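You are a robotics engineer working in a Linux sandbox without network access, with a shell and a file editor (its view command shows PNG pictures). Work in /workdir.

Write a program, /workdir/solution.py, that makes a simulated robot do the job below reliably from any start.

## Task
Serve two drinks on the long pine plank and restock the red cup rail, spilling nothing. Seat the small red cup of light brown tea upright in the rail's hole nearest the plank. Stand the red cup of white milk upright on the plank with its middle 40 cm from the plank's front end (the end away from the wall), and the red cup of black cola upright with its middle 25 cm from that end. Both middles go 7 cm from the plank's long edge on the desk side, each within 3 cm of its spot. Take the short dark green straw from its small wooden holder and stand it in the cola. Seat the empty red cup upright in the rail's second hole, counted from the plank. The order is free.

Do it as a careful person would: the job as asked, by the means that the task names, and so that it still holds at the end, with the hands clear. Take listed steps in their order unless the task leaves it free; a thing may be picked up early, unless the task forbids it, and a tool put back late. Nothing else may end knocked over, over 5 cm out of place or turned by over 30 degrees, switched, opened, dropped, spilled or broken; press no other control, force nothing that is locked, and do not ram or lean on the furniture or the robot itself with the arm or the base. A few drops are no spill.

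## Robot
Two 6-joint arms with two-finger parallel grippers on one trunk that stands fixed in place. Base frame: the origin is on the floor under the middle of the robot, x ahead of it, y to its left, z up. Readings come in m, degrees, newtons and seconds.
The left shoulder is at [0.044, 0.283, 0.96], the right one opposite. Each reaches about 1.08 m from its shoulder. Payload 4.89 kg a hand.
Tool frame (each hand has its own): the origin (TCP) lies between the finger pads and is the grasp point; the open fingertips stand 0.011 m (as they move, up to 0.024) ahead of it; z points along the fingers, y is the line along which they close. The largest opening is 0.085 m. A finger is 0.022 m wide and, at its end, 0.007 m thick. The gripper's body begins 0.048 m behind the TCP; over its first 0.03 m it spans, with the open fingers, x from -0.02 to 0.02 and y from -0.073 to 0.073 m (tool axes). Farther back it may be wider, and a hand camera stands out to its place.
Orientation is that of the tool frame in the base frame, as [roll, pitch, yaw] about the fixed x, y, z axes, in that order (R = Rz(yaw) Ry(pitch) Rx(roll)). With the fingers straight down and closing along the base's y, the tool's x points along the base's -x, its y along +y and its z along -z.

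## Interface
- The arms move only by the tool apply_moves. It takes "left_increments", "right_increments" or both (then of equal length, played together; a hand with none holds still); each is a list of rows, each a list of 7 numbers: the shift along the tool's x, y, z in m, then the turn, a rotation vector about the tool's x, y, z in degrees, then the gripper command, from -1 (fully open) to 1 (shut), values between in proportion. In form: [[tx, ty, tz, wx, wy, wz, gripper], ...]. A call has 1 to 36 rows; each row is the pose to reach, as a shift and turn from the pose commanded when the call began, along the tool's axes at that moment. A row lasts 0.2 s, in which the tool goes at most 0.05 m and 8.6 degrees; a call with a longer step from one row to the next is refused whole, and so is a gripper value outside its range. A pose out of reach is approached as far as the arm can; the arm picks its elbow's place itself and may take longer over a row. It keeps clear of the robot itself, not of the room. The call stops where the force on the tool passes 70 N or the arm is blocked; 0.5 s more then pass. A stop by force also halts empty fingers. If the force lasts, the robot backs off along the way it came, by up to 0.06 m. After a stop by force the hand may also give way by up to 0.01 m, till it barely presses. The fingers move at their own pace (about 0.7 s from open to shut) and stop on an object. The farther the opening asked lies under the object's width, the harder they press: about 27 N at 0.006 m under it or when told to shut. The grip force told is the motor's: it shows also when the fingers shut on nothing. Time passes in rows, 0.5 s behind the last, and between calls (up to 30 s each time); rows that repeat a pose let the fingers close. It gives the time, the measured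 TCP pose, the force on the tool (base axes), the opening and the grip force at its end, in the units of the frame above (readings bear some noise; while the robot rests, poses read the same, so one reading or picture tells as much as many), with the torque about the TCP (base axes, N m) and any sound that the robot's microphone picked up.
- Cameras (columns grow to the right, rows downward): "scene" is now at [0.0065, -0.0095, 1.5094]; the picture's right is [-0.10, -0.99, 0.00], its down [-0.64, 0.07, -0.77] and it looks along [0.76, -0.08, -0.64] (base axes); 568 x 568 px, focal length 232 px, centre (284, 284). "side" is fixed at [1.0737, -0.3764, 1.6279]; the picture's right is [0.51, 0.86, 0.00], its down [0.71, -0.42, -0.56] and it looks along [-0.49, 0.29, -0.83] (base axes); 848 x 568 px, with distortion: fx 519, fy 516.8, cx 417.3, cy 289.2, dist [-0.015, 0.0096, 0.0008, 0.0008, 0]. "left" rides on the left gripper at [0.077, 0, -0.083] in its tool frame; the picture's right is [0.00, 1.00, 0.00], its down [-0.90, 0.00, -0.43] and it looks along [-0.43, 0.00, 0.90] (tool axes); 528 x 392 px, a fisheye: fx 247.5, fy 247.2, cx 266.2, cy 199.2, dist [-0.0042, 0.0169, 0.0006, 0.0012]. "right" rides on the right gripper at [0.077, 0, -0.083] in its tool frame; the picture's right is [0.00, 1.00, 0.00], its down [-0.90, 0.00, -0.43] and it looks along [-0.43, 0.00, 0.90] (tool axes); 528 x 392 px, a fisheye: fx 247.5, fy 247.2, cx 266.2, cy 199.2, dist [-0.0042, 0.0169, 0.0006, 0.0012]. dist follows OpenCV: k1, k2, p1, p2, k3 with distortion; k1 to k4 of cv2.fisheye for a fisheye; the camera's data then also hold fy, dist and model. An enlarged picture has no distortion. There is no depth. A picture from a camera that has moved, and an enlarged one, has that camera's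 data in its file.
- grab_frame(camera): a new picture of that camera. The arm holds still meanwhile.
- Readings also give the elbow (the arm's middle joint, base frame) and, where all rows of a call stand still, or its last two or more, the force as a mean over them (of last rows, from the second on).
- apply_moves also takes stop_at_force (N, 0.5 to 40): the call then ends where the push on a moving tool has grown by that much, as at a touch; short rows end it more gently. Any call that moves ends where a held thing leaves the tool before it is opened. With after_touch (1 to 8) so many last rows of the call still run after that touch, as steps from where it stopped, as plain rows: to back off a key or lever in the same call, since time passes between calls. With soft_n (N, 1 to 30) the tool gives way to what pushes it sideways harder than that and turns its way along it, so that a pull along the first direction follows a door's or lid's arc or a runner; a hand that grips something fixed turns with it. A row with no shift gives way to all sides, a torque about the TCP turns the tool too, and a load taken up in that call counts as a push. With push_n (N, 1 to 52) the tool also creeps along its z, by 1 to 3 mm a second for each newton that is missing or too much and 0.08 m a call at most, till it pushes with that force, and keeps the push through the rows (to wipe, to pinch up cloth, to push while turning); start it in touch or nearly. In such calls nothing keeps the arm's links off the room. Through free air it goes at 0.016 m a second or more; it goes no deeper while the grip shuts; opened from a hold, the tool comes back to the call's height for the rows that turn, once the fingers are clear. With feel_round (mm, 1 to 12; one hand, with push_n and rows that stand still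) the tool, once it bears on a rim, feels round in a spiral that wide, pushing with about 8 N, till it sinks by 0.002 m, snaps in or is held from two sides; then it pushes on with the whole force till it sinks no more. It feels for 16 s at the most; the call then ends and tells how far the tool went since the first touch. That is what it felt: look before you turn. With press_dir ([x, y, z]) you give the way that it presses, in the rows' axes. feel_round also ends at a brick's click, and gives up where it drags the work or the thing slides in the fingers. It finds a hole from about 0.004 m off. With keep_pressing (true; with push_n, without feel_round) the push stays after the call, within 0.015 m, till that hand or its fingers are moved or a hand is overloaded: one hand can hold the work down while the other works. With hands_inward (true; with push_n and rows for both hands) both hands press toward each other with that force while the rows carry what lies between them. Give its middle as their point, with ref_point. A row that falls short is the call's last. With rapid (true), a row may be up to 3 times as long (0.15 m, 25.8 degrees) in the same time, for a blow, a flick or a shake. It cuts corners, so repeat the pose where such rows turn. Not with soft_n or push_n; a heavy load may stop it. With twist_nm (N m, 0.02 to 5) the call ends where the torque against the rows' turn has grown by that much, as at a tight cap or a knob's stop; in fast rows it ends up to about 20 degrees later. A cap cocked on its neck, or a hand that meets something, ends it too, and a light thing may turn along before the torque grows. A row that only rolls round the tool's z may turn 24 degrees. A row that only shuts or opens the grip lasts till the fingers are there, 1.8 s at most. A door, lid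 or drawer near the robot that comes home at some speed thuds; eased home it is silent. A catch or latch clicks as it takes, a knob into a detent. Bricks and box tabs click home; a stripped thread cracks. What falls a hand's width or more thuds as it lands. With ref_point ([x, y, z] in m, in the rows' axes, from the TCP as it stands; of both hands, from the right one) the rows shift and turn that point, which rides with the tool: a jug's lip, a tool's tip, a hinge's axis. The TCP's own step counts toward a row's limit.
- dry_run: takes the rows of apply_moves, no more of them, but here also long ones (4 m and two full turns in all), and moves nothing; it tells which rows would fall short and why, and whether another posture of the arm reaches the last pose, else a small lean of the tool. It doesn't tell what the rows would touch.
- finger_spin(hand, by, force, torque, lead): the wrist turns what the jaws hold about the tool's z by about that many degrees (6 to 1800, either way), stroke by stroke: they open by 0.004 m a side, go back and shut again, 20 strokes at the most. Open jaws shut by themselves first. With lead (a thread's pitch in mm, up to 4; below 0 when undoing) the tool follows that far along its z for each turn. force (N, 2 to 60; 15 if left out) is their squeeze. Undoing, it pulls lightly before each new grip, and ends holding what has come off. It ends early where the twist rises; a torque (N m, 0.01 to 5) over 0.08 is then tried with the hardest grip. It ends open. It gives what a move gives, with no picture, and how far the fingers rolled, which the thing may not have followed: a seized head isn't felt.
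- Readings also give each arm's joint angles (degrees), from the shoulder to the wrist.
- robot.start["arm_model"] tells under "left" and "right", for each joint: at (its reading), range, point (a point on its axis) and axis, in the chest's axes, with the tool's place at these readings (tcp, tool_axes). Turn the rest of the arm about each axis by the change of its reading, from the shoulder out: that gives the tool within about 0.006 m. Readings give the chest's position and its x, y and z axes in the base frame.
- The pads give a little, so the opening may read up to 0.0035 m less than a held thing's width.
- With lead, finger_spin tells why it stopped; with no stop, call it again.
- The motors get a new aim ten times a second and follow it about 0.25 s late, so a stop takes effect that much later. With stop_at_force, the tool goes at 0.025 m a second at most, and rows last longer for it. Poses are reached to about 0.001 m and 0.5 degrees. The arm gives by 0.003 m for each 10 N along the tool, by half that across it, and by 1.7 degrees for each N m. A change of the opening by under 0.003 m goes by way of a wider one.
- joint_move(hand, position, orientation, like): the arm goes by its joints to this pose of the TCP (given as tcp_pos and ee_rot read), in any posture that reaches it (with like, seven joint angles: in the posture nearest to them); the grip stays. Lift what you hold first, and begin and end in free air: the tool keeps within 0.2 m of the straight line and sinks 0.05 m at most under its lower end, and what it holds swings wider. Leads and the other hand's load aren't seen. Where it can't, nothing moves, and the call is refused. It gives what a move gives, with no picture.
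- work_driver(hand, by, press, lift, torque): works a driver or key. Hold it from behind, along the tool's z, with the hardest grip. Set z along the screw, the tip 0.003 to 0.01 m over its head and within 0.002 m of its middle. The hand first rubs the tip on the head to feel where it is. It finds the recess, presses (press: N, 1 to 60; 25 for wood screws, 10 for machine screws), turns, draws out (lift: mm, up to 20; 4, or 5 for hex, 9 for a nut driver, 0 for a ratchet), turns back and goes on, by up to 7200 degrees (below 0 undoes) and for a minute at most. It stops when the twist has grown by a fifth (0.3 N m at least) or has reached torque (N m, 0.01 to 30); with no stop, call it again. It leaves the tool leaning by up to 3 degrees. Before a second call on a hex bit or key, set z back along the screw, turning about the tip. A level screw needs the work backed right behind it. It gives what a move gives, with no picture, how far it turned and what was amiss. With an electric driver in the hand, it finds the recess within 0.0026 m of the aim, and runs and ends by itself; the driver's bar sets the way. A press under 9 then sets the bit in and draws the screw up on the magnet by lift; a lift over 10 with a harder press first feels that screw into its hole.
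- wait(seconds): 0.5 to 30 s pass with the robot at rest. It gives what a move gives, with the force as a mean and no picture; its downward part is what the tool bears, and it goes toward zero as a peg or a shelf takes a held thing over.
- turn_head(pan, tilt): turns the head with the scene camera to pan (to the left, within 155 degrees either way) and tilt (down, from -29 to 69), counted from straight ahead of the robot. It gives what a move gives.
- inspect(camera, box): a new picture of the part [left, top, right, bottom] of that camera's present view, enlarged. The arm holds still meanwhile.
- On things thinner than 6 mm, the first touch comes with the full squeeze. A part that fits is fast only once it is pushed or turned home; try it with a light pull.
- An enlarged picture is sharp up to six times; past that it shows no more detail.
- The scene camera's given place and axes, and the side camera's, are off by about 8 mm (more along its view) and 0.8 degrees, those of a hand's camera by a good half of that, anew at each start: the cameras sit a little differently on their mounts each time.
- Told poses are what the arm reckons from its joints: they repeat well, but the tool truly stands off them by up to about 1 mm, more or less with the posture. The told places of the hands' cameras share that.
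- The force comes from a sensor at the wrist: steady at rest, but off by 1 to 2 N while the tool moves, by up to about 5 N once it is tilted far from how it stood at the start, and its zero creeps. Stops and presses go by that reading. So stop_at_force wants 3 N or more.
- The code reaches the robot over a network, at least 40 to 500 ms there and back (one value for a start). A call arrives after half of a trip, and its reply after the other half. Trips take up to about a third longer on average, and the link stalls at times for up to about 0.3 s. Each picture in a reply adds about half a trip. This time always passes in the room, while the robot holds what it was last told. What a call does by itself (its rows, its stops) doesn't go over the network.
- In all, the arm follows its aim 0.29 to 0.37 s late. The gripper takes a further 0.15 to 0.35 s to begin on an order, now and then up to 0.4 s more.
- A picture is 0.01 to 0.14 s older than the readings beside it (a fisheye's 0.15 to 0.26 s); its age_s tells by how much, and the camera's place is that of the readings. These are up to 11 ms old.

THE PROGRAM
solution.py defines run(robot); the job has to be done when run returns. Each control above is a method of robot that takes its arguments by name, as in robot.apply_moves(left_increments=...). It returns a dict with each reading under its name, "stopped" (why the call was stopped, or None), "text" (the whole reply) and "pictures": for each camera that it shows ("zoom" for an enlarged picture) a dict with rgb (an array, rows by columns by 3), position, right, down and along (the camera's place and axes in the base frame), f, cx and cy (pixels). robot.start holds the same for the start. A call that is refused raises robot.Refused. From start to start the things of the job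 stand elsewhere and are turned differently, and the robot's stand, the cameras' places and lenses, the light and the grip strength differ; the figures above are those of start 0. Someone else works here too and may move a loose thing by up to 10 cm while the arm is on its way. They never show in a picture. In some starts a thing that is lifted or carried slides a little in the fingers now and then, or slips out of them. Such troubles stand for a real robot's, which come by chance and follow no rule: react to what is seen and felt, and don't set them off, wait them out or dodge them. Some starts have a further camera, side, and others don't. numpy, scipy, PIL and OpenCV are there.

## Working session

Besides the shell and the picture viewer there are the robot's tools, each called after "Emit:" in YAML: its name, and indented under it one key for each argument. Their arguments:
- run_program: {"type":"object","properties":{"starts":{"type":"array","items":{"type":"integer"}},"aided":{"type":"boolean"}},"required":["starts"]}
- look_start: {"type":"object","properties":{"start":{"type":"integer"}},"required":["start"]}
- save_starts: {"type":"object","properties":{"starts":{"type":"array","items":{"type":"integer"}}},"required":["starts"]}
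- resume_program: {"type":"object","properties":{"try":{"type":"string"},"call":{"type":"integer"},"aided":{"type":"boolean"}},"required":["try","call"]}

Start 0 reads:
t: 0.0
left_tcp_pos: [0.5638, 0.2268, 1.118]
left_ee_rot: [-180.0, 0.0, -179.9]
left_contact_force: [0.0, 0.0, 0.0]
left_ft_torque: [0.0, 0.0, 0.0]
left_gripper_width: 0.0853
left_finger_force: 0.1
left_joint angles: [6.6, 4.2, 0.0, 89.3, 93.5, 90.0, 6.6]
left_elbow: [0.09, 0.4089, 1.3839]
right_tcp_pos: [0.501, -0.3177, 1.0337]
right_ee_rot: [180.0, 0.0, -180.0]
right_contact_force: [0.0, 0.0, 0.0]
right_ft_torque: [0.0, 0.0, 0.0]
right_gripper_width: 0.0853
right_finger_force: 0.1
right_joint angles: [-4.1, -6.1, 0.0, 111.9, 105.9, 90.0, -4.2]
right_elbow: [0.0161, -0.41, 1.3831]
chest position: [-0.0, -0.0, 0.9598]
chest axes: [[1.0, 0.0, 0.0], [0.0, 1.0, 0.0], [0.0, 0.0, 1.0]]
head pan, tilt: [-5.8, 40.1]
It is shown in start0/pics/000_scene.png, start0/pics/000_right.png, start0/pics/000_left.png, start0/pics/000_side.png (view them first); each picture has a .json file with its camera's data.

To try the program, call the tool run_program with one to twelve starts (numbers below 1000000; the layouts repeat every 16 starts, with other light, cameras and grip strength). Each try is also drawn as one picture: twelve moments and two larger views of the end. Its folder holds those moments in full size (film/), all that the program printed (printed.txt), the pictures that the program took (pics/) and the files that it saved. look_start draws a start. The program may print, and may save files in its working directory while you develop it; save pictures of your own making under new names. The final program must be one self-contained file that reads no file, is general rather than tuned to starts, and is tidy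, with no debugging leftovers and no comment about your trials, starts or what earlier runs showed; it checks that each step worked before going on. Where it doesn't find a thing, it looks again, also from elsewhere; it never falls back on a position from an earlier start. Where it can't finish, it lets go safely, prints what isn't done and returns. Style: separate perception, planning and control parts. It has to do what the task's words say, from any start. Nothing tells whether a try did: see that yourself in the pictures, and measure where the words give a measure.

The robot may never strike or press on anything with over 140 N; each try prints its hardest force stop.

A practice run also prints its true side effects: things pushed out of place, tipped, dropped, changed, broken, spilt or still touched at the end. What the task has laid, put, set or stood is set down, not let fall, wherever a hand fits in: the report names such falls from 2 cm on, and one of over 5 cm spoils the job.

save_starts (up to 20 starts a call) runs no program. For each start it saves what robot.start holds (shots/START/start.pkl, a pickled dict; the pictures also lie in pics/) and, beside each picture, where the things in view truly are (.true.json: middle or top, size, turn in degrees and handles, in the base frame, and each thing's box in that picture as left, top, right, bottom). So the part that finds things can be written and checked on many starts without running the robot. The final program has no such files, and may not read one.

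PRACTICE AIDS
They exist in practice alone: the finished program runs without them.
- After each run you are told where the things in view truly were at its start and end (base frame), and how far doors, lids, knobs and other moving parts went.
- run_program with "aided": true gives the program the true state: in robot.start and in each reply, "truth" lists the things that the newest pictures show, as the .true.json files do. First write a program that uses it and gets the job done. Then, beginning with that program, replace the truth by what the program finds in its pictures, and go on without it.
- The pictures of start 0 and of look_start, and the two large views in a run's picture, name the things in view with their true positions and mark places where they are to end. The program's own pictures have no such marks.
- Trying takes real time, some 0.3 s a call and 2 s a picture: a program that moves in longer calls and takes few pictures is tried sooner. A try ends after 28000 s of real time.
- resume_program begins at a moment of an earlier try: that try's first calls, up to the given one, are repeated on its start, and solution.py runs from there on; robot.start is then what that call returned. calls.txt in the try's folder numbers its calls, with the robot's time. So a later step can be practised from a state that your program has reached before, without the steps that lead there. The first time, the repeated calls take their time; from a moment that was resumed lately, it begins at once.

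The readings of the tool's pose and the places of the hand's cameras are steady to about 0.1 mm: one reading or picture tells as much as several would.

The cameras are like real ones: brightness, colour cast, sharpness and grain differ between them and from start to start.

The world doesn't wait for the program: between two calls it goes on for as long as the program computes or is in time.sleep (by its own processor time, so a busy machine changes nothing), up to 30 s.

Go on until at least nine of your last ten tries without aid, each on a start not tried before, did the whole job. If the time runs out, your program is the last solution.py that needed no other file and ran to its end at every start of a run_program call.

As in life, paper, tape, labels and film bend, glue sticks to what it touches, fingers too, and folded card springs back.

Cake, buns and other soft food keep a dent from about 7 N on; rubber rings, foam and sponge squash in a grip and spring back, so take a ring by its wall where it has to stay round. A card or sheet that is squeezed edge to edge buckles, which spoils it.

```bash
cd /workdir; ls -laR . | head -50; cat start0/pics/*.json; nproc; free -g; python3 -c "import cv2, scipy, numpy; print(cv2.__version__, scipy.__version__, numpy.__version__)"; python3 --version; pip list 2>/dev/null
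```

```text
.:
total 16
drwxr-xr-x  4 agent agent 4096 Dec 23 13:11 .
drwxr-xr-x 22 root  root  4096 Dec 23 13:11 ..
drwxr-xr-x  2 agent agent 4096 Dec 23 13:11 pics
drwxr-xr-x  3 agent agent 4096 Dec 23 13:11 start0

./pics:
total 8
drwxr-xr-x 2 agent agent 4096 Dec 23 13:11 .
drwxr-xr-x 4 agent agent 4096 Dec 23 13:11 ..

./start0:
total 12
drwxr-xr-x 3 agent agent 4096 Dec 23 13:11 .
drwxr-xr-x 4 agent agent 4096 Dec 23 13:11 ..
drwxr-xr-x 2 agent agent 4096 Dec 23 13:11 pics

./start0/pics:
total 1652
drwxr-xr-x 2 agent agent   4096 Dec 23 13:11 .
drwxr-xr-x 3 agent agent   4096 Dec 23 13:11 ..
-rw-r--r-- 1 agent agent    272 Jan  1  1970 000_left.json
-rw-r--r-- 1 agent agent 270766 Jan  1  1970 000_left.png
-rw-r--r-- 1 agent agent    273 Jan  1  1970 000_right.json
-rw-r--r-- 1 agent agent 304118 Jan  1  1970 000_right.png
-rw-r--r-- 1 agent agent    199 Jan  1  1970 000_scene.json
-rw-r--r-- 1 agent agent 444069 Jan  1  1970 000_scene.png
-rw-r--r-- 1 agent agent    275 Jan  1  1970 000_side.json
-rw-r--r-- 1 agent agent 637782 Jan  1  1970 000_side.png
{"position": [0.4856, 0.2262, 1.2001], "right": [-0.001, 1.0, -0.0013], "down": [0.9023, 0.0014, 0.4311], "along": [0.4311, -0.0008, -0.9023], "f": 247.5, "cx": 266.2, "cy": 199.2, "fy": 247.2, "dist": [-0.0042, 0.0169, 0.0006, 0.0012], "model": "fisheye", "age_s": 0.174}{"position": [0.4237, -0.3166, 1.117], "right": [-0.0002, 1.0, -0.0012], "down": [0.9021, 0.0007, 0.4314], "along": [0.4314, -0.0009, -0.9021], "f": 247.5, "cx": 266.2, "cy": 199.2, "fy": 247.2, "dist": [-0.0042, 0.0169, 0.0006, 0.0012], "model": "fisheye", "age_s": 0.241}{"position": [0.0065, -0.0095, 1.5094], "right": [-0.1019, -0.9948, 0.0], "down": [-0.6405, 0.0656, -0.7651], "along": [0.7612, -0.078, -0.6439], "f": 231.5, "cx": 284.0, "cy":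 284.0, "age_s": 0.045}{"position": [1.0737, -0.3764, 1.6279], "right": [0.5115, 0.8593, 0.0], "down": [0.7093, -0.4222, -0.5645], "along": [-0.4851, 0.2888, -0.8254], "f": 519.0, "cx": 417.3, "cy": 289.2, "fy": 516.8, "dist": [-0.015, 0.0096, 0.0008, 0.0008, 0], "model": "radial", "age_s": 0.075}2
               total        used        free      shared  buff/cache   available
Mem:               3           0           3           0           0           3
Swap:              0           0           0
4.12.0 1.16.1 2.3.5
Python 3.13.15
```

View /workdir/start0/pics/000_scene.png

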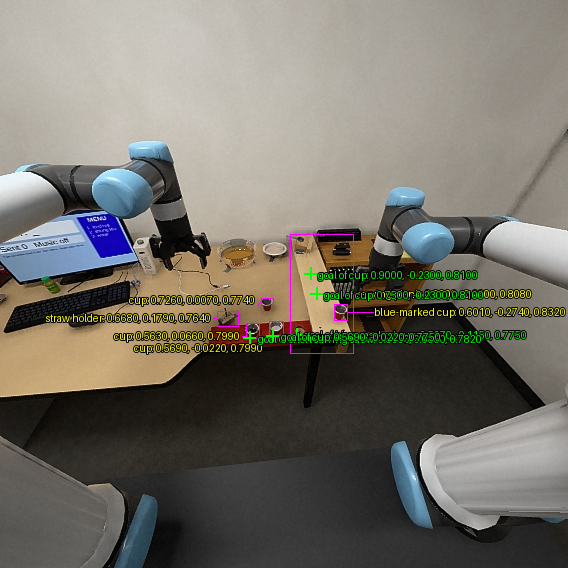

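View /workdir/start0/pics/000_side.png

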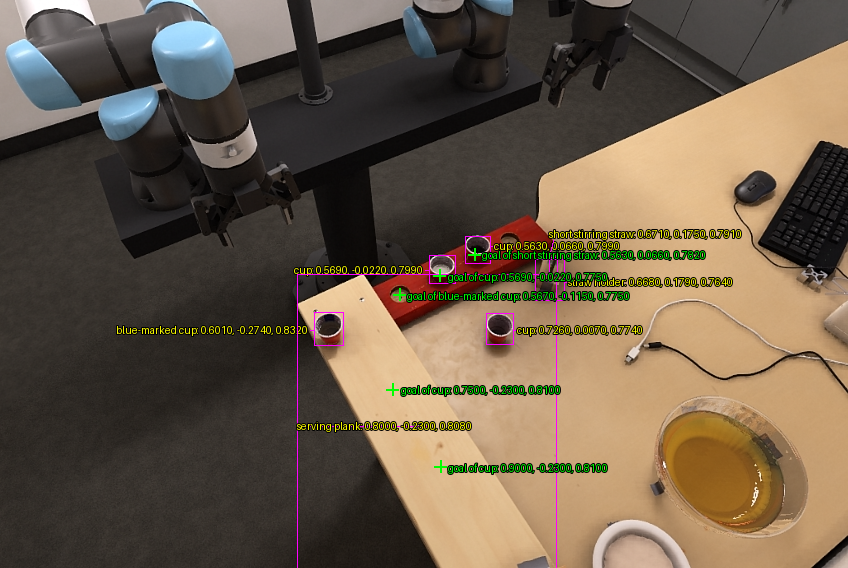

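View /workdir/start0/pics/000_left.png

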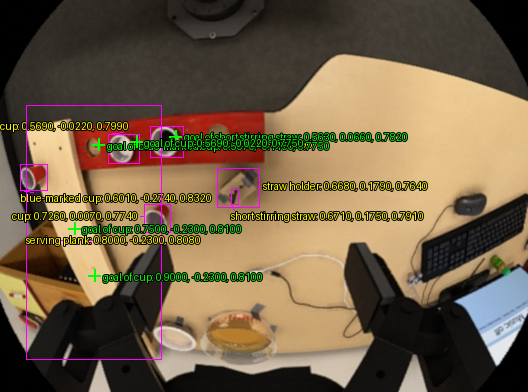

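View /workdir/start0/pics/000_right.png

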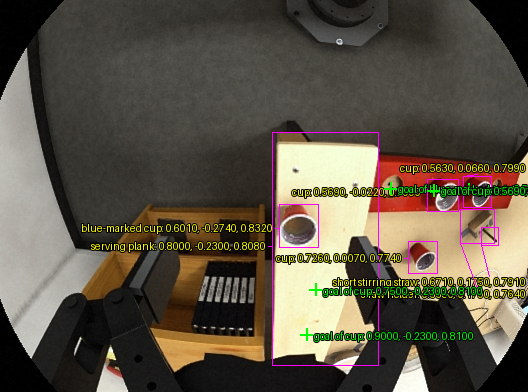

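Emit:
save_starts:
  starts: [0,1,2,3,4,5,6,7,8,9,10,11,12,13,14,15]

```text
shots/0: start.pkl, pics/000_scene.true.json, pics/000_right.true.json, pics/000_left.true.json, pics/000_side.true.json
shots/1: start.pkl, pics/000_scene.true.json, pics/000_right.true.json, pics/000_left.true.json, pics/000_side.true.json
shots/2: start.pkl, pics/000_scene.true.json, pics/000_right.true.json, pics/000_left.true.json, pics/000_side.true.json
shots/3: start.pkl, pics/000_scene.true.json, pics/000_right.true.json, pics/000_left.true.json, pics/000_side.true.json
shots/4: start.pkl, pics/000_scene.true.json, pics/000_right.true.json, pics/000_left.true.json, pics/000_side.true.json
shots/5: start.pkl, pics/000_scene.true.json, pics/000_right.true.json, pics/000_left.true.json, pics/000_side.true.json
shots/6: start.pkl, pics/000_scene.true.json, pics/000_right.true.json, pics/000_left.true.json, pics/000_side.true.json
shots/7: start.pkl, pics/000_scene.true.json, pics/000_right.true.json, pics/000_left.true.json, pics/000_side.true.json
shots/8: start.pkl, pics/000_scene.true.json, pics/000_right.true.json, pics/000_left.true.json, pics/000_side.true.json
shots/9: start.pkl, pics/000_scene.true.json, pics/000_right.true.json, pics/000_left.true.json, pics/000_side.true.json
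shots/10: start.pkl, pics/000_scene.true.json, pics/000_right.true.json, pics/000_left.true.json, pics/000_side.true.json
shots/11: start.pkl, pics/000_scene.true.json, pics/000_right.true.json, pics/000_left.true.json, pics/000_side.true.json
shots/12: start.pkl, pics/000_scene.true.json, pics/000_right.true.json, pics/000_left.true.json, pics/000_side.true.json
shots/13: start.pkl, pics/000_scene.true.json, pics/000_right.true.json, pics/000_left.true.json, pics/000_side.true.json
shots/14: start.pkl, pics/000_scene.true.json, pics/000_right.true.json, pics/000_left.true.json, pics/000_side.true.json
shots/15: start.pkl, pics/000_scene.true.json, pics/000_right.true.json, pics/000_left.true.json, pics/000_side.true.json
```

```bash
cd /workdir; ls shots/0 shots/0/pics; cat shots/0/pics/000_scene.true.json; echo; python3 -c "
import pickle
s=pickle.load(open('shots/0/start.pkl','rb'))
for k,v in s.items():
    if k=='pictures':
        for c,p in v.items():
            print(c,{a:(b if a!='rgb' else b.shape) for a,b in p.items()})
    else: print(k,':',v)
"
```

```text
shots/0:
pics
start.pkl

shots/0/pics:
000_left.json
000_left.png
000_left.true.json
000_right.json
000_right.png
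000_right.true.json
000_scene.json
000_scene.png
000_scene.true.json
000_side.json
000_side.png
000_side.true.json
{"time_s": 0.0, "things": [{"name": "blue-marked cup", "centre": [0.601, -0.274, 0.832], "size": [0.049, 0.048, 0.047], "yaw": -116.0, "tilt": 0, "foot_top_z": [0.808, 0.855], "box": [334, 304, 347, 320]}, {"name": "fourth cup rail hole", "top": [0.567, -0.115, 0.775], "size": [0.039, 0.039], "yaw": -90.0}, {"name": "cup", "centre": [0.569, -0.022, 0.799], "size": [0.049, 0.048, 0.047], "yaw": 10.0, "tilt": 0, "foot_top_z": [0.775, 0.822], "box": [269, 321, 283, 335]}, {"name": "serving plank", "top": [0.8, -0.23, 0.808], "size": [0.124, 0.28], "yaw": -90.0, "box": [290, 234, 353, 353]}, {"name": "cup", "centre": [0.563, 0.066, 0.799], "size": [0.049, 0.048, 0.047], "yaw": -40.0, "tilt": 0, "foot_top_z": [0.775, 0.822], "box": [246, 323, 259, 338]}, {"name": "short stirring straw", "centre": [0.671, 0.175, 0.791], "size": [0.006, 0.006, 0.07], "yaw": -50.0, "tilt": 0, "foot_top_z": [0.756, 0.826]}, {"name": "cup", "centre": [0.726, 0.007, 0.774], "size": [0.049, 0.048, 0.047], "yaw": 129.0, "tilt": 0, "foot_top_z": [0.75, 0.797], "box": [261, 298, 273, 311]}, {"name": "third cup rail hole", "top": [0.569, -0.022, 0.775], "size": [0.039, 0.039], "yaw": -90.0}, {"name": "straw holder", "centre": [0.668, 0.179, 0.764], "size": [0.057, 0.043, 0.027], "yaw": -50.0, "tilt": 0, "foot_top_z": [0.75, 0.777], "box": [217, 311, 238, 326]}]}
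stopped : None
text : t: 0.0
left_tcp_pos: [0.5638, 0.2268, 1.118]
left_ee_rot: [-180.0, 0.0, -179.9]
left_contact_force: [0.0, 0.0, 0.0]
left_ft_torque: [0.0, 0.0, 0.0]
left_gripper_width: 0.0853
left_finger_force: 0.1
left_joint angles: [6.6, 4.2, 0.0, 89.3, 93.5, 90.0, 6.6]
left_elbow: [0.09, 0.4089, 1.3839]
right_tcp_pos: [0.501, -0.3177, 1.0337]
right_ee_rot: [180.0, 0.0, -180.0]
right_contact_force: [0.0, 0.0, 0.0]
right_ft_torque: [0.0, 0.0, 0.0]
right_gripper_width: 0.0853
right_finger_force: 0.1
right_joint angles: [-4.1, -6.1, 0.0, 111.9, 105.9, 90.0, -4.2]
right_elbow: [0.0161, -0.41, 1.3831]
chest position: [-0.0, -0.0, 0.9598]
chest axes: [[1.0, 0.0, 0.0], [0.0, 1.0, 0.0], [0.0, 0.0, 1.0]]
head pan, tilt: [-5.8, 40.1]
t : 0.0
left_tcp_pos : [0.5638, 0.2268, 1.118]
left_ee_rot : [-180.0, 0.0, -179.9]
left_contact_force : [0.0, 0.0, 0.0]
left_ft_torque : [0.0, 0.0, 0.0]
left_gripper_width : 0.0853
left_finger_force : 0.1
left_joint angles : [6.6, 4.2, 0.0, 89.3, 93.5, 90.0, 6.6]
left_elbow : [0.09, 0.4089, 1.3839]
right_tcp_pos : [0.501, -0.3177, 1.0337]
right_ee_rot : [180.0, 0.0, -180.0]
right_contact_force : [0.0, 0.0, 0.0]
right_ft_torque : [0.0, 0.0, 0.0]
right_gripper_width : 0.0853
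right_finger_force : 0.1
right_joint angles : [-4.1, -6.1, 0.0, 111.9, 105.9, 90.0, -4.2]
right_elbow : [0.0161, -0.41, 1.3831]
chest position : [-0.0, -0.0, 0.9598]
chest axes : [[1.0, 0.0, 0.0], [0.0, 1.0, 0.0], [0.0, 0.0, 1.0]]
head pan, tilt : [-5.8, 40.1]
scene {'position': array([ 0.0065, -0.0095,  1.5094]), 'right': array([-0.1019, -0.9948,  0.    ]), 'down': array([-0.6405,  0.0656, -0.7651]), 'along': array([ 0.7612, -0.078 , -0.6439]), 'f': 231.5, 'cx': 284.0, 'cy': 284.0, 'age_s': 0.045, 'rgb': (568, 568, 3)}
right {'position': array([ 0.4237, -0.3166,  1.117 ]), 'right': array([-2.0e-04,  1.0e+00, -1.2e-03]), 'down': array([9.021e-01, 7.000e-04, 4.314e-01]), 'along': array([ 4.314e-01, -9.000e-04, -9.021e-01]), 'f': 247.5, 'cx': 266.2, 'cy': 199.2, 'fy': 247.2, 'dist': array([-0.0042,  0.0169,  0.0006,  0.0012]), 'model': 'fisheye', 'age_s': 0.241, 'rgb': (392, 528, 3)}
left {'position': array([0.4856, 0.2262, 1.2001]), 'right': array([-0.001 ,  1.    , -0.0013]), 'down': array([0.9023, 0.0014, 0.4311]), 'along': array([ 4.311e-01, -8.000e-04, -9.023e-01]), 'f': 247.5, 'cx': 266.2, 'cy': 199.2, 'fy': 247.2, 'dist': array([-0.0042,  0.0169,  0.0006,  0.0012]), 'model': 'fisheye', 'age_s': 0.174, 'rgb': (392, 528, 3)}
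side {'position': array([ 1.0737, -0.3764,  1.6279]), 'right': array([0.5115, 0.8593, 0.    ]), 'down': array([ 0.7093, -0.4222, -0.5645]), 'along': array([-0.4851,  0.2888, -0.8254]), 'f': 519.0, 'cx': 417.3, 'cy': 289.2, 'fy': 516.8, 'dist': array([-0.015 ,  0.0096,  0.0008,  0.0008,  0.    ]), 'model': 'radial', 'age_s': 0.075, 'rgb': (568, 848, 3)}
arm_model : {'left': {'at': [6.6, 4.2, 0.0, 89.26, 93.49, 90.0, 6.65], 'range': [[-170.0, 170.0], [-95.0, 112.0], [0.0, 0.0], [2.0, 164.0], [-66.0, 273.0], [-170.0, 170.0], [-175.0, 175.0]], 'point': [[0.06, 0.42, 0.0], [0.0441, 0.2829, 0.0], [0.0441, 0.2829, 0.0], [0.0901, 0.4095, 0.4239], [0.4788, 0.3645, 0.4002], [0.4642, 0.2383, 0.4002], [0.5636, 0.2268, 0.3003]], 'axis': [[0.0, 0.0, -1.0], [0.1149, 0.9934, 0.0], [0.0, 0.0, 0.0], [0.1149, 0.9934, 0.0], [-0.1149, -0.9934, 0.0], [0.9934, -0.1149, 0.0005], [-0.0005, 0.0001, 1.0]], 'slides': [False, False, False, False, False, False, False], 'tcp': [0.5637, 0.2268, 0.1582], 'tool_axes': [[-1.0, -0.0009, -0.0005], [-0.0009, 1.0, -0.0001], [0.0005, -0.0001, -1.0]]}, 'right': {'at': [-4.15, -6.07, 0.0, 111.9, 105.86, 90.01, -4.15], 'range': [[-170.0, 170.0], [-95.0, 112.0], [0.0, 0.0], [2.0, 164.0], [-66.0, 273.0], [-170.0, 170.0], [-175.0, 175.0]], 'point': [[0.06, -0.42, 0.0], [0.07, -0.2824, 0.0], [0.07, -0.2824, 0.0], [0.0157, -0.4098, 0.4226], [0.3918, -0.437, 0.3157], [0.401, -0.3104, 0.3157], [0.5008, -0.3176, 0.2158]], 'axis': [[0.0, 0.0, 1.0], [0.0723, 0.9974, 0.0], [0.0, 0.0, 0.0], [0.0723, 0.9974, 0.0], [-0.0723, -0.9974, 0.0], [-0.9974, 0.0723, -0.0006], [0.0006, -0.0003, -1.0]], 'slides': [False, False, False, False, False, False, False], 'tcp': [0.5009, -0.3177, 0.0737], 'tool_axes': [[-1.0, -0.0001, -0.0006], [-0.0001, 1.0, -0.0003], [0.0006, -0.0003, -1.0]]}}
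```

```bash
cd /workdir; cat > dump.py <<'E'
import json,pickle,glob,sys
for s in map(int,sys.argv[1:]):
    st=pickle.load(open(f'shots/{s}/start.pkl','rb'))
    print('==',s,st['left_tcp_pos'],st['left_ee_rot'],st['right_tcp_pos'],st['right_ee_rot'],st['head pan, tilt'],st['chest position'],list(st['pictures']))
    seen={}
    for f in glob.glob(f'shots/{s}/pics/*.true.json'):
        for t in json.load(open(f))['things']:
            t.pop('box',None)
            seen[json.dumps(t)]=t
    for t in sorted(seen.values(),key=lambda t:t['name']):
        print('  ',t['name'],t.get('centre',t.get('top')),t['size'],t['yaw'],t.get('foot_top_z',''),{k:v for k,v in t.items() if k not in('name','centre','top','size','yaw','foot_top_z','tilt')} or '')
E
python3 dump.py $(seq 0 15)
```

```text
== 0 [0.5638, 0.2268, 1.118] [-180.0, 0.0, -179.9] [0.501, -0.3177, 1.0337] [180.0, 0.0, -180.0] [-5.8, 40.1] [-0.0, -0.0, 0.9598] ['scene', 'right', 'left', 'side']
   blue-marked cup [0.601, -0.274, 0.832] [0.049, 0.048, 0.047] -116.0 [0.808, 0.855] 
   cup [0.569, -0.022, 0.799] [0.049, 0.048, 0.047] 10.0 [0.775, 0.822] 
   cup [0.563, 0.066, 0.799] [0.049, 0.048, 0.047] -40.0 [0.775, 0.822] 
   cup [0.726, 0.007, 0.774] [0.049, 0.048, 0.047] 129.0 [0.75, 0.797] 
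   fourth cup rail hole [0.567, -0.115, 0.775] [0.039, 0.039] -90.0  
   serving plank [0.8, -0.23, 0.808] [0.124, 0.28] -90.0  
   short stirring straw [0.671, 0.175, 0.791] [0.006, 0.006, 0.07] -50.0 [0.756, 0.826] 
   straw holder [0.668, 0.179, 0.764] [0.057, 0.043, 0.027] -50.0 [0.75, 0.777] 
   third cup rail hole [0.569, -0.022, 0.775] [0.039, 0.039] -90.0  
== 1 [0.65, 0.3276, 1.1166] [179.9, 0.1, -180.0] [0.6313, -0.3233, 1.0737] [-180.0, 0.0, 180.0] [9.9, 56.7] [0.0001, -0.0002, 0.9601] ['scene', 'right', 'left', 'side']
   barrel connector [0.892, 0.298, 0.755] [0.035, 0.011, 0.011] -115.0 [0.75, 0.761] 
   blue-marked cup [0.649, -0.148, 0.832] [0.049, 0.048, 0.047] 139.0 [0.808, 0.855] 
   cup [0.569, 0.028, 0.799] [0.049, 0.048, 0.047] 10.0 [0.775, 0.822] 
   cup [0.563, 0.116, 0.799] [0.049, 0.048, 0.047] -40.0 [0.775, 0.822] 
   cup [0.754, 0.077, 0.774] [0.049, 0.048, 0.047] -37.0 [0.75, 0.797] 
   fourth cup rail hole [0.567, -0.065, 0.775] [0.039, 0.039] -90.0  
   serving plank [0.8, -0.18, 0.808] [0.124, 0.28] -90.0  
   short stirring straw [0.671, 0.225, 0.791] [0.006, 0.006, 0.07] -50.0 [0.756, 0.826] 
   straw holder [0.668, 0.229, 0.764] [0.057, 0.043, 0.027] -50.0 [0.75, 0.777] 
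   third cup rail hole [0.569, 0.028, 0.775] [0.039, 0.039] -90.0  
   usb connector [0.888, 0.253, 0.755] [0.044, 0.014, 0.011] -74.0 [0.75, 0.761] 
== 2 [0.5035, 0.2475, 1.0643] [180.0, 0.0, -180.0] [0.589, -0.2316, 1.0384] [-180.0, 0.0, 180.0] [-5.9, 49.6] [0.0001, -0.0, 0.9599] ['scene', 'right', 'left', 'side']
   blue-marked cup [0.637, -0.16, 0.832] [0.049, 0.048, 0.047] -73.0 [0.808, 0.855] 
   cup [0.569, 0.028, 0.799] [0.049, 0.048, 0.047] 10.0 [0.775, 0.822] 
   cup [0.563, 0.116, 0.799] [0.049, 0.048, 0.047] -40.0 [0.775, 0.822] 
   cup [0.748, 0.07, 0.774] [0.049, 0.048, 0.047] 147.0 [0.75, 0.797] 
   fourth cup rail hole [0.567, -0.065, 0.775] [0.039, 0.039] -90.0  
   serving plank [0.8, -0.18, 0.808] [0.124, 0.28] -90.0  
   short stirring straw [0.671, 0.225, 0.791] [0.006, 0.006, 0.07] -50.0 [0.756, 0.826] 
   straw holder [0.668, 0.229, 0.764] [0.057, 0.043, 0.027] -50.0 [0.75, 0.777] 
   third cup rail hole [0.569, 0.028, 0.775] [0.039, 0.039] -90.0  
== 3 [0.536, 0.1633, 1.0819] [-179.9, 0.1, 180.0] [0.6463, -0.2999, 1.0446] [180.0, 0.0, 179.9] [10.1, 45.8] [0.0002, -0.0, 0.96] ['scene', 'right', 'left', 'side']
   barrel connector [0.792, 0.298, 0.755] [0.035, 0.011, 0.011] -115.0 [0.75, 0.761] 
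   blue-marked cup [0.543, -0.176, 0.832] [0.049, 0.048, 0.047] 10.0 [0.808, 0.855] 
   cup [0.469, 0.028, 0.799] [0.049, 0.048, 0.047] 10.0 [0.775, 0.822] 
   cup [0.463, 0.116, 0.799] [0.049, 0.048, 0.047] -40.0 [0.775, 0.822] 
   cup [0.643, 0.068, 0.774] [0.049, 0.048, 0.047] -80.0 [0.75, 0.797] 
   fourth cup rail hole [0.467, -0.065, 0.775] [0.039, 0.039] -90.0  
   serving plank [0.7, -0.18, 0.808] [0.124, 0.28] -90.0  
   short stirring straw [0.571, 0.225, 0.791] [0.006, 0.006, 0.07] -50.0 [0.756, 0.826] 
   straw holder [0.568, 0.229, 0.764] [0.057, 0.043, 0.027] -50.0 [0.75, 0.777] 
   third cup rail hole [0.469, 0.028, 0.775] [0.039, 0.039] -90.0  
   tripod head [0.985, -0.374, 0.815] [0.096, 0.063, 0.058] -94.0 [0.786, 0.844] Traceback (most recent call last):
  File "/workdir/dump.py", line 11, in <module>
    print('  ',t['name'],t.get('centre',t.get('top')),t['size'],t['yaw'],t.get('foot_top_z',''),{k:v for k,v in t.items() if k not in('name','centre','top','size','yaw','foot_top_z','tilt')} or '')
                                                      ~^^^^^^^^
KeyError: 'size'
```

```bash
cd /workdir; sed -i "s/t\['size'\],t\['yaw'\]/t.get('size'),t.get('yaw')/" dump.py; python3 dump.py $(seq 3 15) | grep -v connector | cut -c1-200 | sed 's/\[0.049, 0.048, 0.047\]//'
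```

```text
== 3 [0.536, 0.1633, 1.0819] [-179.9, 0.1, 180.0] [0.6463, -0.2999, 1.0446] [180.0, 0.0, 179.9] [10.1, 45.8] [0.0002, -0.0, 0.96] ['scene', 'right', 'left', 'side']
   blue-marked cup [0.543, -0.176, 0.832]  10.0 [0.808, 0.855] 
   cup [0.469, 0.028, 0.799]  10.0 [0.775, 0.822] 
   cup [0.463, 0.116, 0.799]  -40.0 [0.775, 0.822] 
   cup [0.643, 0.068, 0.774]  -80.0 [0.75, 0.797] 
   fourth cup rail hole [0.467, -0.065, 0.775] [0.039, 0.039] -90.0  
   serving plank [0.7, -0.18, 0.808] [0.124, 0.28] -90.0  
   short stirring straw [0.571, 0.225, 0.791] [0.006, 0.006, 0.07] -50.0 [0.756, 0.826] 
   straw holder [0.568, 0.229, 0.764] [0.057, 0.043, 0.027] -50.0 [0.75, 0.777] 
   third cup rail hole [0.469, 0.028, 0.775] [0.039, 0.039] -90.0  
   tripod head [0.985, -0.374, 0.815] [0.096, 0.063, 0.058] -94.0 [0.786, 0.844] 
   tripod head knob [0.973, -0.332, 0.803] None None  {'handles': [[0.973, -0.331, 0.803]], 'moves': 'turns', 'axis': [0.07, 1.0, 0.0], 'pivot': [0.973, -0.341, 0.803], 'now': 0.0, 'shut_open': [0.0, 
   tripod head plate [0.996, -0.395, 0.833] None None  {'moves': 'turns', 'axis': [0.0, 0.0, 1.0], 'pivot': [0.996, -0.395, 0.83], 'now': 0.0, 'shut_open': [0.0, 180.0]}
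== 4 [0.5249, 0.197, 1.136] [-180.0, -0.1, -180.0] [0.6114, -0.2843, 1.043] [-180.0, 0.0, -180.0] [-6.4, 38.3] [0.0001, -0.0, 0.96] ['scene', 'right', 'left', 'side']
   blue-marked cup [0.61, -0.164, 0.832]  -146.0 [0.808, 0.855] 
   cup [0.569, 0.028, 0.799]  10.0 [0.775, 0.822] 
   cup [0.563, 0.116, 0.799]  -40.0 [0.775, 0.822] 
   cup [0.743, 0.069, 0.774]  -86.0 [0.75, 0.797] 
   fourth cup rail hole [0.567, -0.065, 0.775] [0.039, 0.039] -90.0  
   serving plank [0.8, -0.18, 0.808] [0.124, 0.28] -90.0  
   short stirring straw [0.671, 0.225, 0.791] [0.006, 0.006, 0.07] -50.0 [0.756, 0.826] 
   straw holder [0.668, 0.229, 0.764] [0.057, 0.043, 0.027] -50.0 [0.75, 0.777] 
   third cup rail hole [0.569, 0.028, 0.775] [0.039, 0.039] -90.0  
== 5 [0.6249, 0.2122, 1.1067] [-180.0, 0.0, -180.0] [0.6212, -0.3746, 1.0838] [-179.8, 0.1, -180.0] [-1.8, 41.8] [-0.0, 0.0001, 0.96] ['scene', 'right', 'left', 'side']
   blue-marked cup [0.603, -0.192, 0.832]  4.0 [0.808, 0.855] 
   cup [0.519, -0.022, 0.799]  10.0 [0.775, 0.822] 
   cup [0.513, 0.066, 0.799]  -40.0 [0.775, 0.822] 
   cup [0.73, 0.02, 0.774]  -90.0 [0.75, 0.797] 
   fourth cup rail hole [0.517, -0.115, 0.775] [0.039, 0.039] -90.0  
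   serving plank [0.75, -0.23, 0.808] [0.124, 0.28] -90.0  
   short stirring straw [0.621, 0.175, 0.791] [0.006, 0.006, 0.07] -50.0 [0.756, 0.826] 
   straw holder [0.618, 0.179, 0.764] [0.057, 0.043, 0.027] -50.0 [0.75, 0.777] 
   third cup rail hole [0.519, -0.022, 0.775] [0.039, 0.039] -90.0  
== 6 [0.5225, 0.2045, 1.1039] [-180.0, 0.1, -179.9] [0.4974, -0.2584, 1.0927] [180.0, 0.0, -180.0] [6.6, 45.1] [0.0001, 0.0001, 0.9601] ['scene', 'right', 'left', 'side']
   blue-marked cup [0.649, -0.205, 0.832]  -102.0 [0.808, 0.855] 
   cup [0.569, 0.028, 0.799]  10.0 [0.775, 0.822] 
   cup [0.563, 0.116, 0.799]  -40.0 [0.775, 0.822] 
   cup [0.752, 0.087, 0.774]  172.0 [0.75, 0.797] 
   fourth cup rail hole [0.567, -0.065, 0.775] [0.039, 0.039] -90.0  
   serving plank [0.8, -0.18, 0.808] [0.124, 0.28] -90.0  
   short stirring straw [0.671, 0.225, 0.791] [0.006, 0.006, 0.07] -50.0 [0.756, 0.826] 
   straw holder [0.668, 0.229, 0.764] [0.057, 0.043, 0.027] -50.0 [0.75, 0.777] 
   third cup rail hole [0.569, 0.028, 0.775] [0.039, 0.039] -90.0  
== 7 [0.5422, 0.1425, 1.1285] [180.0, 0.0, 179.9] [0.4866, -0.2777, 1.1413] [180.0, -0.1, 180.0] [-10.5, 45.3] [0.0, 0.0002, 0.9602] ['scene', 'right', 'left', 'side']
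   blue-marked cup [0.653, -0.19, 0.832]  -112.0 [0.808, 0.855] 
   cup [0.569, -0.022, 0.799]  10.0 [0.775, 0.822] 
   cup [0.563, 0.066, 0.799]  -40.0 [0.775, 0.822] 
   cup [0.731, 0.019, 0.774]  -23.0 [0.75, 0.797] 
   fourth cup rail hole [0.567, -0.115, 0.775] [0.039, 0.039] -90.0  
   serving plank [0.8, -0.23, 0.808] [0.124, 0.28] -90.0  
   short stirring straw [0.671, 0.175, 0.791] [0.006, 0.006, 0.07] -50.0 [0.756, 0.826] 
   straw holder [0.668, 0.179, 0.764] [0.057, 0.043, 0.027] -50.0 [0.75, 0.777] 
   third cup rail hole [0.569, -0.022, 0.775] [0.039, 0.039] -90.0  
== 8 [0.5061, 0.2399, 1.0583] [180.0, -0.1, 179.9] [0.6417, -0.3307, 1.1172] [180.0, 0.0, 179.9] [-2.1, 43.1] [-0.0, -0.0001, 0.96] ['scene', 'right', 'left', 'side']
   blue-marked cup [0.633, -0.154, 0.832]  148.0 [0.808, 0.855] 
   cup [0.569, 0.028, 0.799]  10.0 [0.775, 0.822] 
   cup [0.563, 0.116, 0.799]  -40.0 [0.775, 0.822] 
   cup [0.72, 0.084, 0.774]  -58.0 [0.75, 0.797] 
   fourth cup rail hole [0.567, -0.065, 0.775] [0.039, 0.039] -90.0  
   serving plank [0.8, -0.18, 0.808] [0.124, 0.28] -90.0  
   short stirring straw [0.671, 0.225, 0.791] [0.006, 0.006, 0.07] -50.0 [0.756, 0.826] 
   straw holder [0.668, 0.229, 0.764] [0.057, 0.043, 0.027] -50.0 [0.75, 0.777] 
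   third cup rail hole [0.569, 0.028, 0.775] [0.039, 0.039] -90.0  
== 9 [0.604, 0.2663, 1.0585] [180.0, 0.0, 180.0] [0.586, -0.1642, 1.0677] [179.9, 0.0, 180.0] [9.7, 41.4] [0.0002, 0.0001, 0.96] ['scene', 'right', 'left', 'side']
   blue-marked cup [0.537, -0.159, 0.832]  -142.0 [0.808, 0.855] 
   cup [0.469, 0.078, 0.799]  10.0 [0.775, 0.822] 
   cup [0.463, 0.166, 0.799]  -40.0 [0.775, 0.822] 
   cup [0.694, 0.112, 0.774]  -129.0 [0.75, 0.797] 
   fourth cup rail hole [0.467, -0.015, 0.775] [0.039, 0.039] -90.0  
   serving plank [0.7, -0.13, 0.808] [0.124, 0.28] -90.0  
   short stirring straw [0.571, 0.275, 0.791] [0.006, 0.006, 0.07] -50.0 [0.756, 0.826] 
   straw holder [0.568, 0.279, 0.764] [0.057, 0.043, 0.027] -50.0 [0.75, 0.777] 
   third cup rail hole [0.469, 0.078, 0.775] [0.039, 0.039] -90.0  
== 10 [0.503, 0.2495, 1.1001] [179.9, 0.0, 180.0] [0.6366, -0.2357, 1.0746] [180.0, -0.1, 179.9] [3.6, 52.3] [-0.0, 0.0001, 0.9599] ['scene', 'right', 'left', 'side']
   blue-marked cup [0.603, -0.131, 0.832]  95.0 [0.808, 0.855] 
   cup [0.519, 0.028, 0.799]  10.0 [0.775, 0.822] 
   cup [0.513, 0.116, 0.799]  -40.0 [0.775, 0.822] 
   cup [0.752, 0.062, 0.774]  93.0 [0.75, 0.797] 
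   fourth cup rail hole [0.517, -0.065, 0.775] [0.039, 0.039] -90.0  
   serving plank [0.75, -0.18, 0.808] [0.124, 0.28] -90.0  
   short stirring straw [0.621, 0.225, 0.791] [0.006, 0.006, 0.07] -50.0 [0.756, 0.826] 
   straw holder [0.618, 0.229, 0.764] [0.057, 0.043, 0.027] -50.0 [0.75, 0.777] 
   third cup rail hole [0.519, 0.028, 0.775] [0.039, 0.039] -90.0  
== 11 [0.5037, 0.2457, 1.0522] [-180.0, 0.0, -180.0] [0.526, -0.2839, 1.0757] [-180.0, 0.0, -180.0] [-0.7, 47.0] [0.0001, -0.0001, 0.9601] ['scene', 'right', 'left', 'side']
   blue-marked cup [0.552, -0.151, 0.832]  0.0 [0.808, 0.855] 
   cup [0.469, 0.028, 0.799]  10.0 [0.775, 0.822] 
   cup [0.463, 0.116, 0.799]  -40.0 [0.775, 0.822] 
   cup [0.626, 0.055, 0.774]  26.0 [0.75, 0.797] 
   fourth cup rail hole [0.467, -0.065, 0.775] [0.039, 0.039] -90.0  
   serving plank [0.7, -0.18, 0.808] [0.124, 0.28] -90.0  
   short stirring straw [0.571, 0.225, 0.791] [0.006, 0.006, 0.07] -50.0 [0.756, 0.826] 
   straw holder [0.568, 0.229, 0.764] [0.057, 0.043, 0.027] -50.0 [0.75, 0.777] 
   third cup rail hole [0.469, 0.028, 0.775] [0.039, 0.039] -90.0  
== 12 [0.5763, 0.2772, 1.0524] [180.0, 0.0, 180.0] [0.5296, -0.182, 1.0544] [179.9, 0.0, -179.9] [10.9, 45.9] [-0.0001, -0.0, 0.9602] ['scene', 'right', 'left', 'side']
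   blue-marked cup [0.587, -0.209, 0.832]  -142.0 [0.808, 0.855] 
   cup [0.519, 0.028, 0.799]  10.0 [0.775, 0.822] 
   cup [0.513, 0.116, 0.799]  -40.0 [0.775, 0.822] 
   cup [0.68, 0.082, 0.774]  46.0 [0.75, 0.797] 
   fourth cup rail hole [0.517, -0.065, 0.775] [0.039, 0.039] -90.0  
   serving plank [0.75, -0.18, 0.808] [0.124, 0.28] -90.0  
   short stirring straw [0.621, 0.225, 0.791] [0.006, 0.006, 0.07] -50.0 [0.756, 0.826] 
   straw holder [0.618, 0.229, 0.764] [0.057, 0.043, 0.027] -50.0 [0.75, 0.777] 
   third cup rail hole [0.519, 0.028, 0.775] [0.039, 0.039] -90.0  
== 13 [0.5108, 0.2309, 1.1029] [180.0, 0.0, -180.0] [0.5236, -0.2007, 1.1195] [179.9, 0.1, 179.9] [3.7, 39.0] [0.0, 0.0002, 0.96] ['scene', 'right', 'left', 'side']
   blue-marked cup [0.637, -0.209, 0.832]  -142.0 [0.808, 0.855] 
   cup [0.569, 0.028, 0.799]  10.0 [0.775, 0.822] 
   cup [0.563, 0.116, 0.799]  -40.0 [0.775, 0.822] 
   cup [0.754, 0.083, 0.774]  -79.0 [0.75, 0.797] 
   fourth cup rail hole [0.567, -0.065, 0.775] [0.039, 0.039] -90.0  
   serving plank [0.8, -0.18, 0.808] [0.124, 0.28] -90.0  
   short stirring straw [0.671, 0.225, 0.791] [0.006, 0.006, 0.07] -50.0 [0.756, 0.826] 
   straw holder [0.668, 0.229, 0.764] [0.057, 0.043, 0.027] -50.0 [0.75, 0.777] 
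   third cup rail hole [0.569, 0.028, 0.775] [0.039, 0.039] -90.0  
== 14 [0.5343, 0.1698, 1.0494] [-180.0, 0.0, -180.0] [0.6297, -0.22, 1.098] [-180.0, 0.0, 180.0] [2.3, 40.0] [-0.0001, -0.0, 0.9599] ['scene', 'right', 'left', 'side']
   blue-marked cup [0.581, -0.221, 0.832]  -115.0 [0.808, 0.855] 
   cup [0.519, 0.028, 0.799]  10.0 [0.775, 0.822] 
   cup [0.513, 0.116, 0.799]  -40.0 [0.775, 0.822] 
   cup [0.716, 0.062, 0.774]  -23.0 [0.75, 0.797] 
   fourth cup rail hole [0.517, -0.065, 0.775] [0.039, 0.039] -90.0  
   serving plank [0.75, -0.18, 0.808] [0.124, 0.28] -90.0  
   short stirring straw [0.621, 0.225, 0.791] [0.006, 0.006, 0.07] -50.0 [0.756, 0.826] 
   straw holder [0.618, 0.229, 0.764] [0.057, 0.043, 0.027] -50.0 [0.75, 0.777] 
   third cup rail hole [0.519, 0.028, 0.775] [0.039, 0.039] -90.0  
== 15 [0.5205, 0.2079, 1.1312] [-180.0, 0.0, 180.0] [0.6101, -0.2189, 1.0921] [-180.0, 0.0, 180.0] [5.0, 51.8] [0.0001, -0.0002, 0.96] ['scene', 'right', 'left', 'side']
   blue-marked cup [0.542, -0.143, 0.832]  74.0 [0.808, 0.855] 
   cup [0.469, 0.028, 0.799]  10.0 [0.775, 0.822] 
   cup [0.463, 0.116, 0.799]  -40.0 [0.775, 0.822] 
   cup [0.68, 0.07, 0.774]  -90.0 [0.75, 0.797] 
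   fourth cup rail hole [0.467, -0.065, 0.775] [0.039, 0.039] -90.0  
   serving plank [0.7, -0.18, 0.808] [0.124, 0.28] -90.0  
   short stirring straw [0.571, 0.225, 0.791] [0.006, 0.006, 0.07] -50.0 [0.756, 0.826] 
   straw holder [0.568, 0.229, 0.764] [0.057, 0.043, 0.027] -50.0 [0.75, 0.777] 
   third cup rail hole [0.469, 0.028, 0.775] [0.039, 0.039] -90.0  
```

```bash
cd /workdir; mkdir -p v; cat > mont.py <<'E'
import cv2,sys,numpy as np
def mont(ims,cols,out,scale=1.0):
    h=max(i.shape[0] for i in ims); w=max(i.shape[1] for i in ims)
    rows=(len(ims)+cols-1)//cols
    M=np.zeros((rows*h,cols*w,3),np.uint8)
    for k,i in enumerate(ims):
        if i.ndim==2: i=cv2.cvtColor(i,cv2.COLOR_GRAY2BGR)
        M[(k//cols)*h:(k//cols)*h+i.shape[0],(k%cols)*w:(k%cols)*w+i.shape[1]]=i
    if scale!=1: M=cv2.resize(M,None,fx=scale,fy=scale,interpolation=cv2.INTER_AREA if scale<1 else cv2.INTER_CUBIC)
    cv2.imwrite(out,M)
if __name__=='__main__':
    mont([cv2.imread(f) for f in sys.argv[4:]],int(sys.argv[2]),sys.argv[1],float(sys.argv[3]))
E
python3 - <<'E'
import cv2,sys
sys.path.insert(0,'/workdir')
from mont import mont
mont([cv2.imread(f'shots/{s}/pics/000_scene.png')[100:420,60:500] for s in range(16)],4,'v/a.png')
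E
```

```text
(no output)
```

View /workdir/v/a.png

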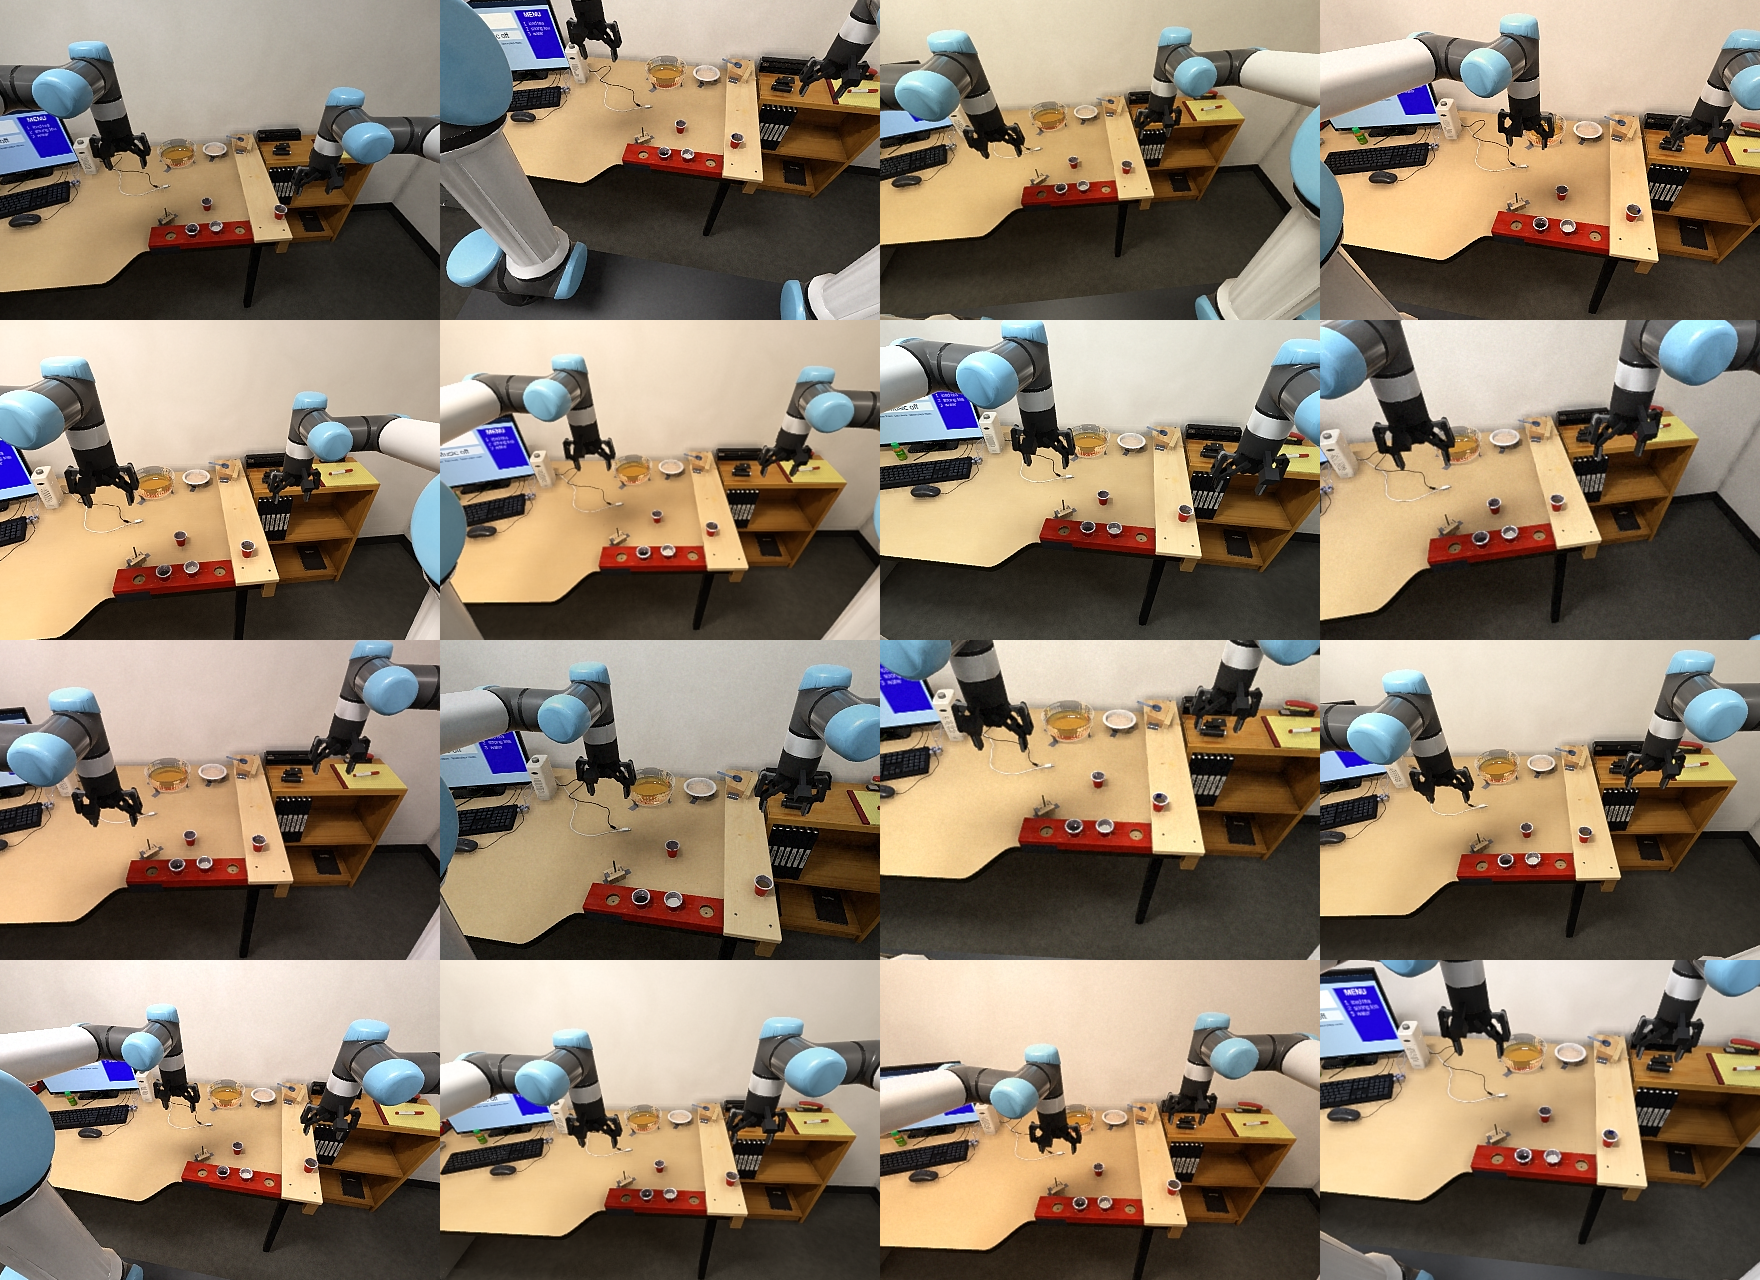

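```bash
cd /workdir; cat > base.py <<'E'
import numpy as np, cv2, pickle
from scipy.spatial.transform import Rotation as Rot

def down(yaw=0.0, pitch=0.0):
    """fingers down; yaw about base z; pitch>0 leans fingers forward"""
    return Rot.from_euler('z', yaw, degrees=True) * Rot.from_euler('y', -pitch, degrees=True) * Rot.from_euler('xyz', [180, 0, 180], degrees=True)

class Arm:
    def __init__(s, robot, side, st):
        s.r, s.side, s.st, s.grip = robot, side, st, -1.0
    @property
    def pos(s): return np.array(s.st['last'][s.side + '_tcp_pos'])
    @property
    def rot(s): return Rot.from_euler('xyz', s.st['last'][s.side + '_ee_rot'], degrees=True)
    def go(s, p=None, R=None, grip=None, v=0.04, w=7.5, hold=0, **kw):
        p0, R0 = s.pos, s.rot
        p = p0 if p is None else np.array(p, float); R = R0 if R is None else R
        if grip is not None: s.grip = grip
        d = R0.inv().apply(p - p0); rv = (R0.inv() * R).as_rotvec(degrees=True)
        n = int(max(1, np.ceil(np.linalg.norm(d) / v), np.ceil(np.linalg.norm(rv) / w)))
        rows = [[*(d * k / n), *(rv * k / n), s.grip] for k in range(1, n + 1)]
        rows += [rows[-1]] * hold
        o = s.r.apply_moves(**{s.side + '_increments': [[float(x) for x in r] for r in rows]}, **kw)
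        s.st['last'] = o
        return o
E
cat base.py > solution.py; cat >> solution.py <<'E'
def run(robot):
    st={'last':robot.start}
    L,R=Arm(robot,'left',st),Arm(robot,'right',st)
    log=[]
    def keep(o):
        log.append(o); print(o['text']); print(list(o.keys()), {k:[a for a in v] for k,v in o['pictures'].items()}); print('---')
    keep(robot.inspect(camera='scene',box=[200,230,370,370]))
    keep(R.go([0.64,-0.274,0.93],down()))
    keep(robot.grab_frame(camera='right'))
    keep(robot.inspect(camera='right',box=[166,60,366,260]))
    keep(L.go([0.70,0.175,0.90],down()))
    keep(robot.inspect(camera='left',box=[166,60,366,260]))
    keep(L.go([0.60,0.35,1.05],down()))
    for p in ([0.61,-0.115,0.92],[0.61,-0.022,0.92],[0.61,0.066,0.92],[0.77,0.007,0.90]):
        R.go(p,down())
        keep(robot.inspect(camera='right',box=[166,60,366,260]))
    pickle.dump(log,open('log.pkl','wb'))
E
```

```text
(no output)
```

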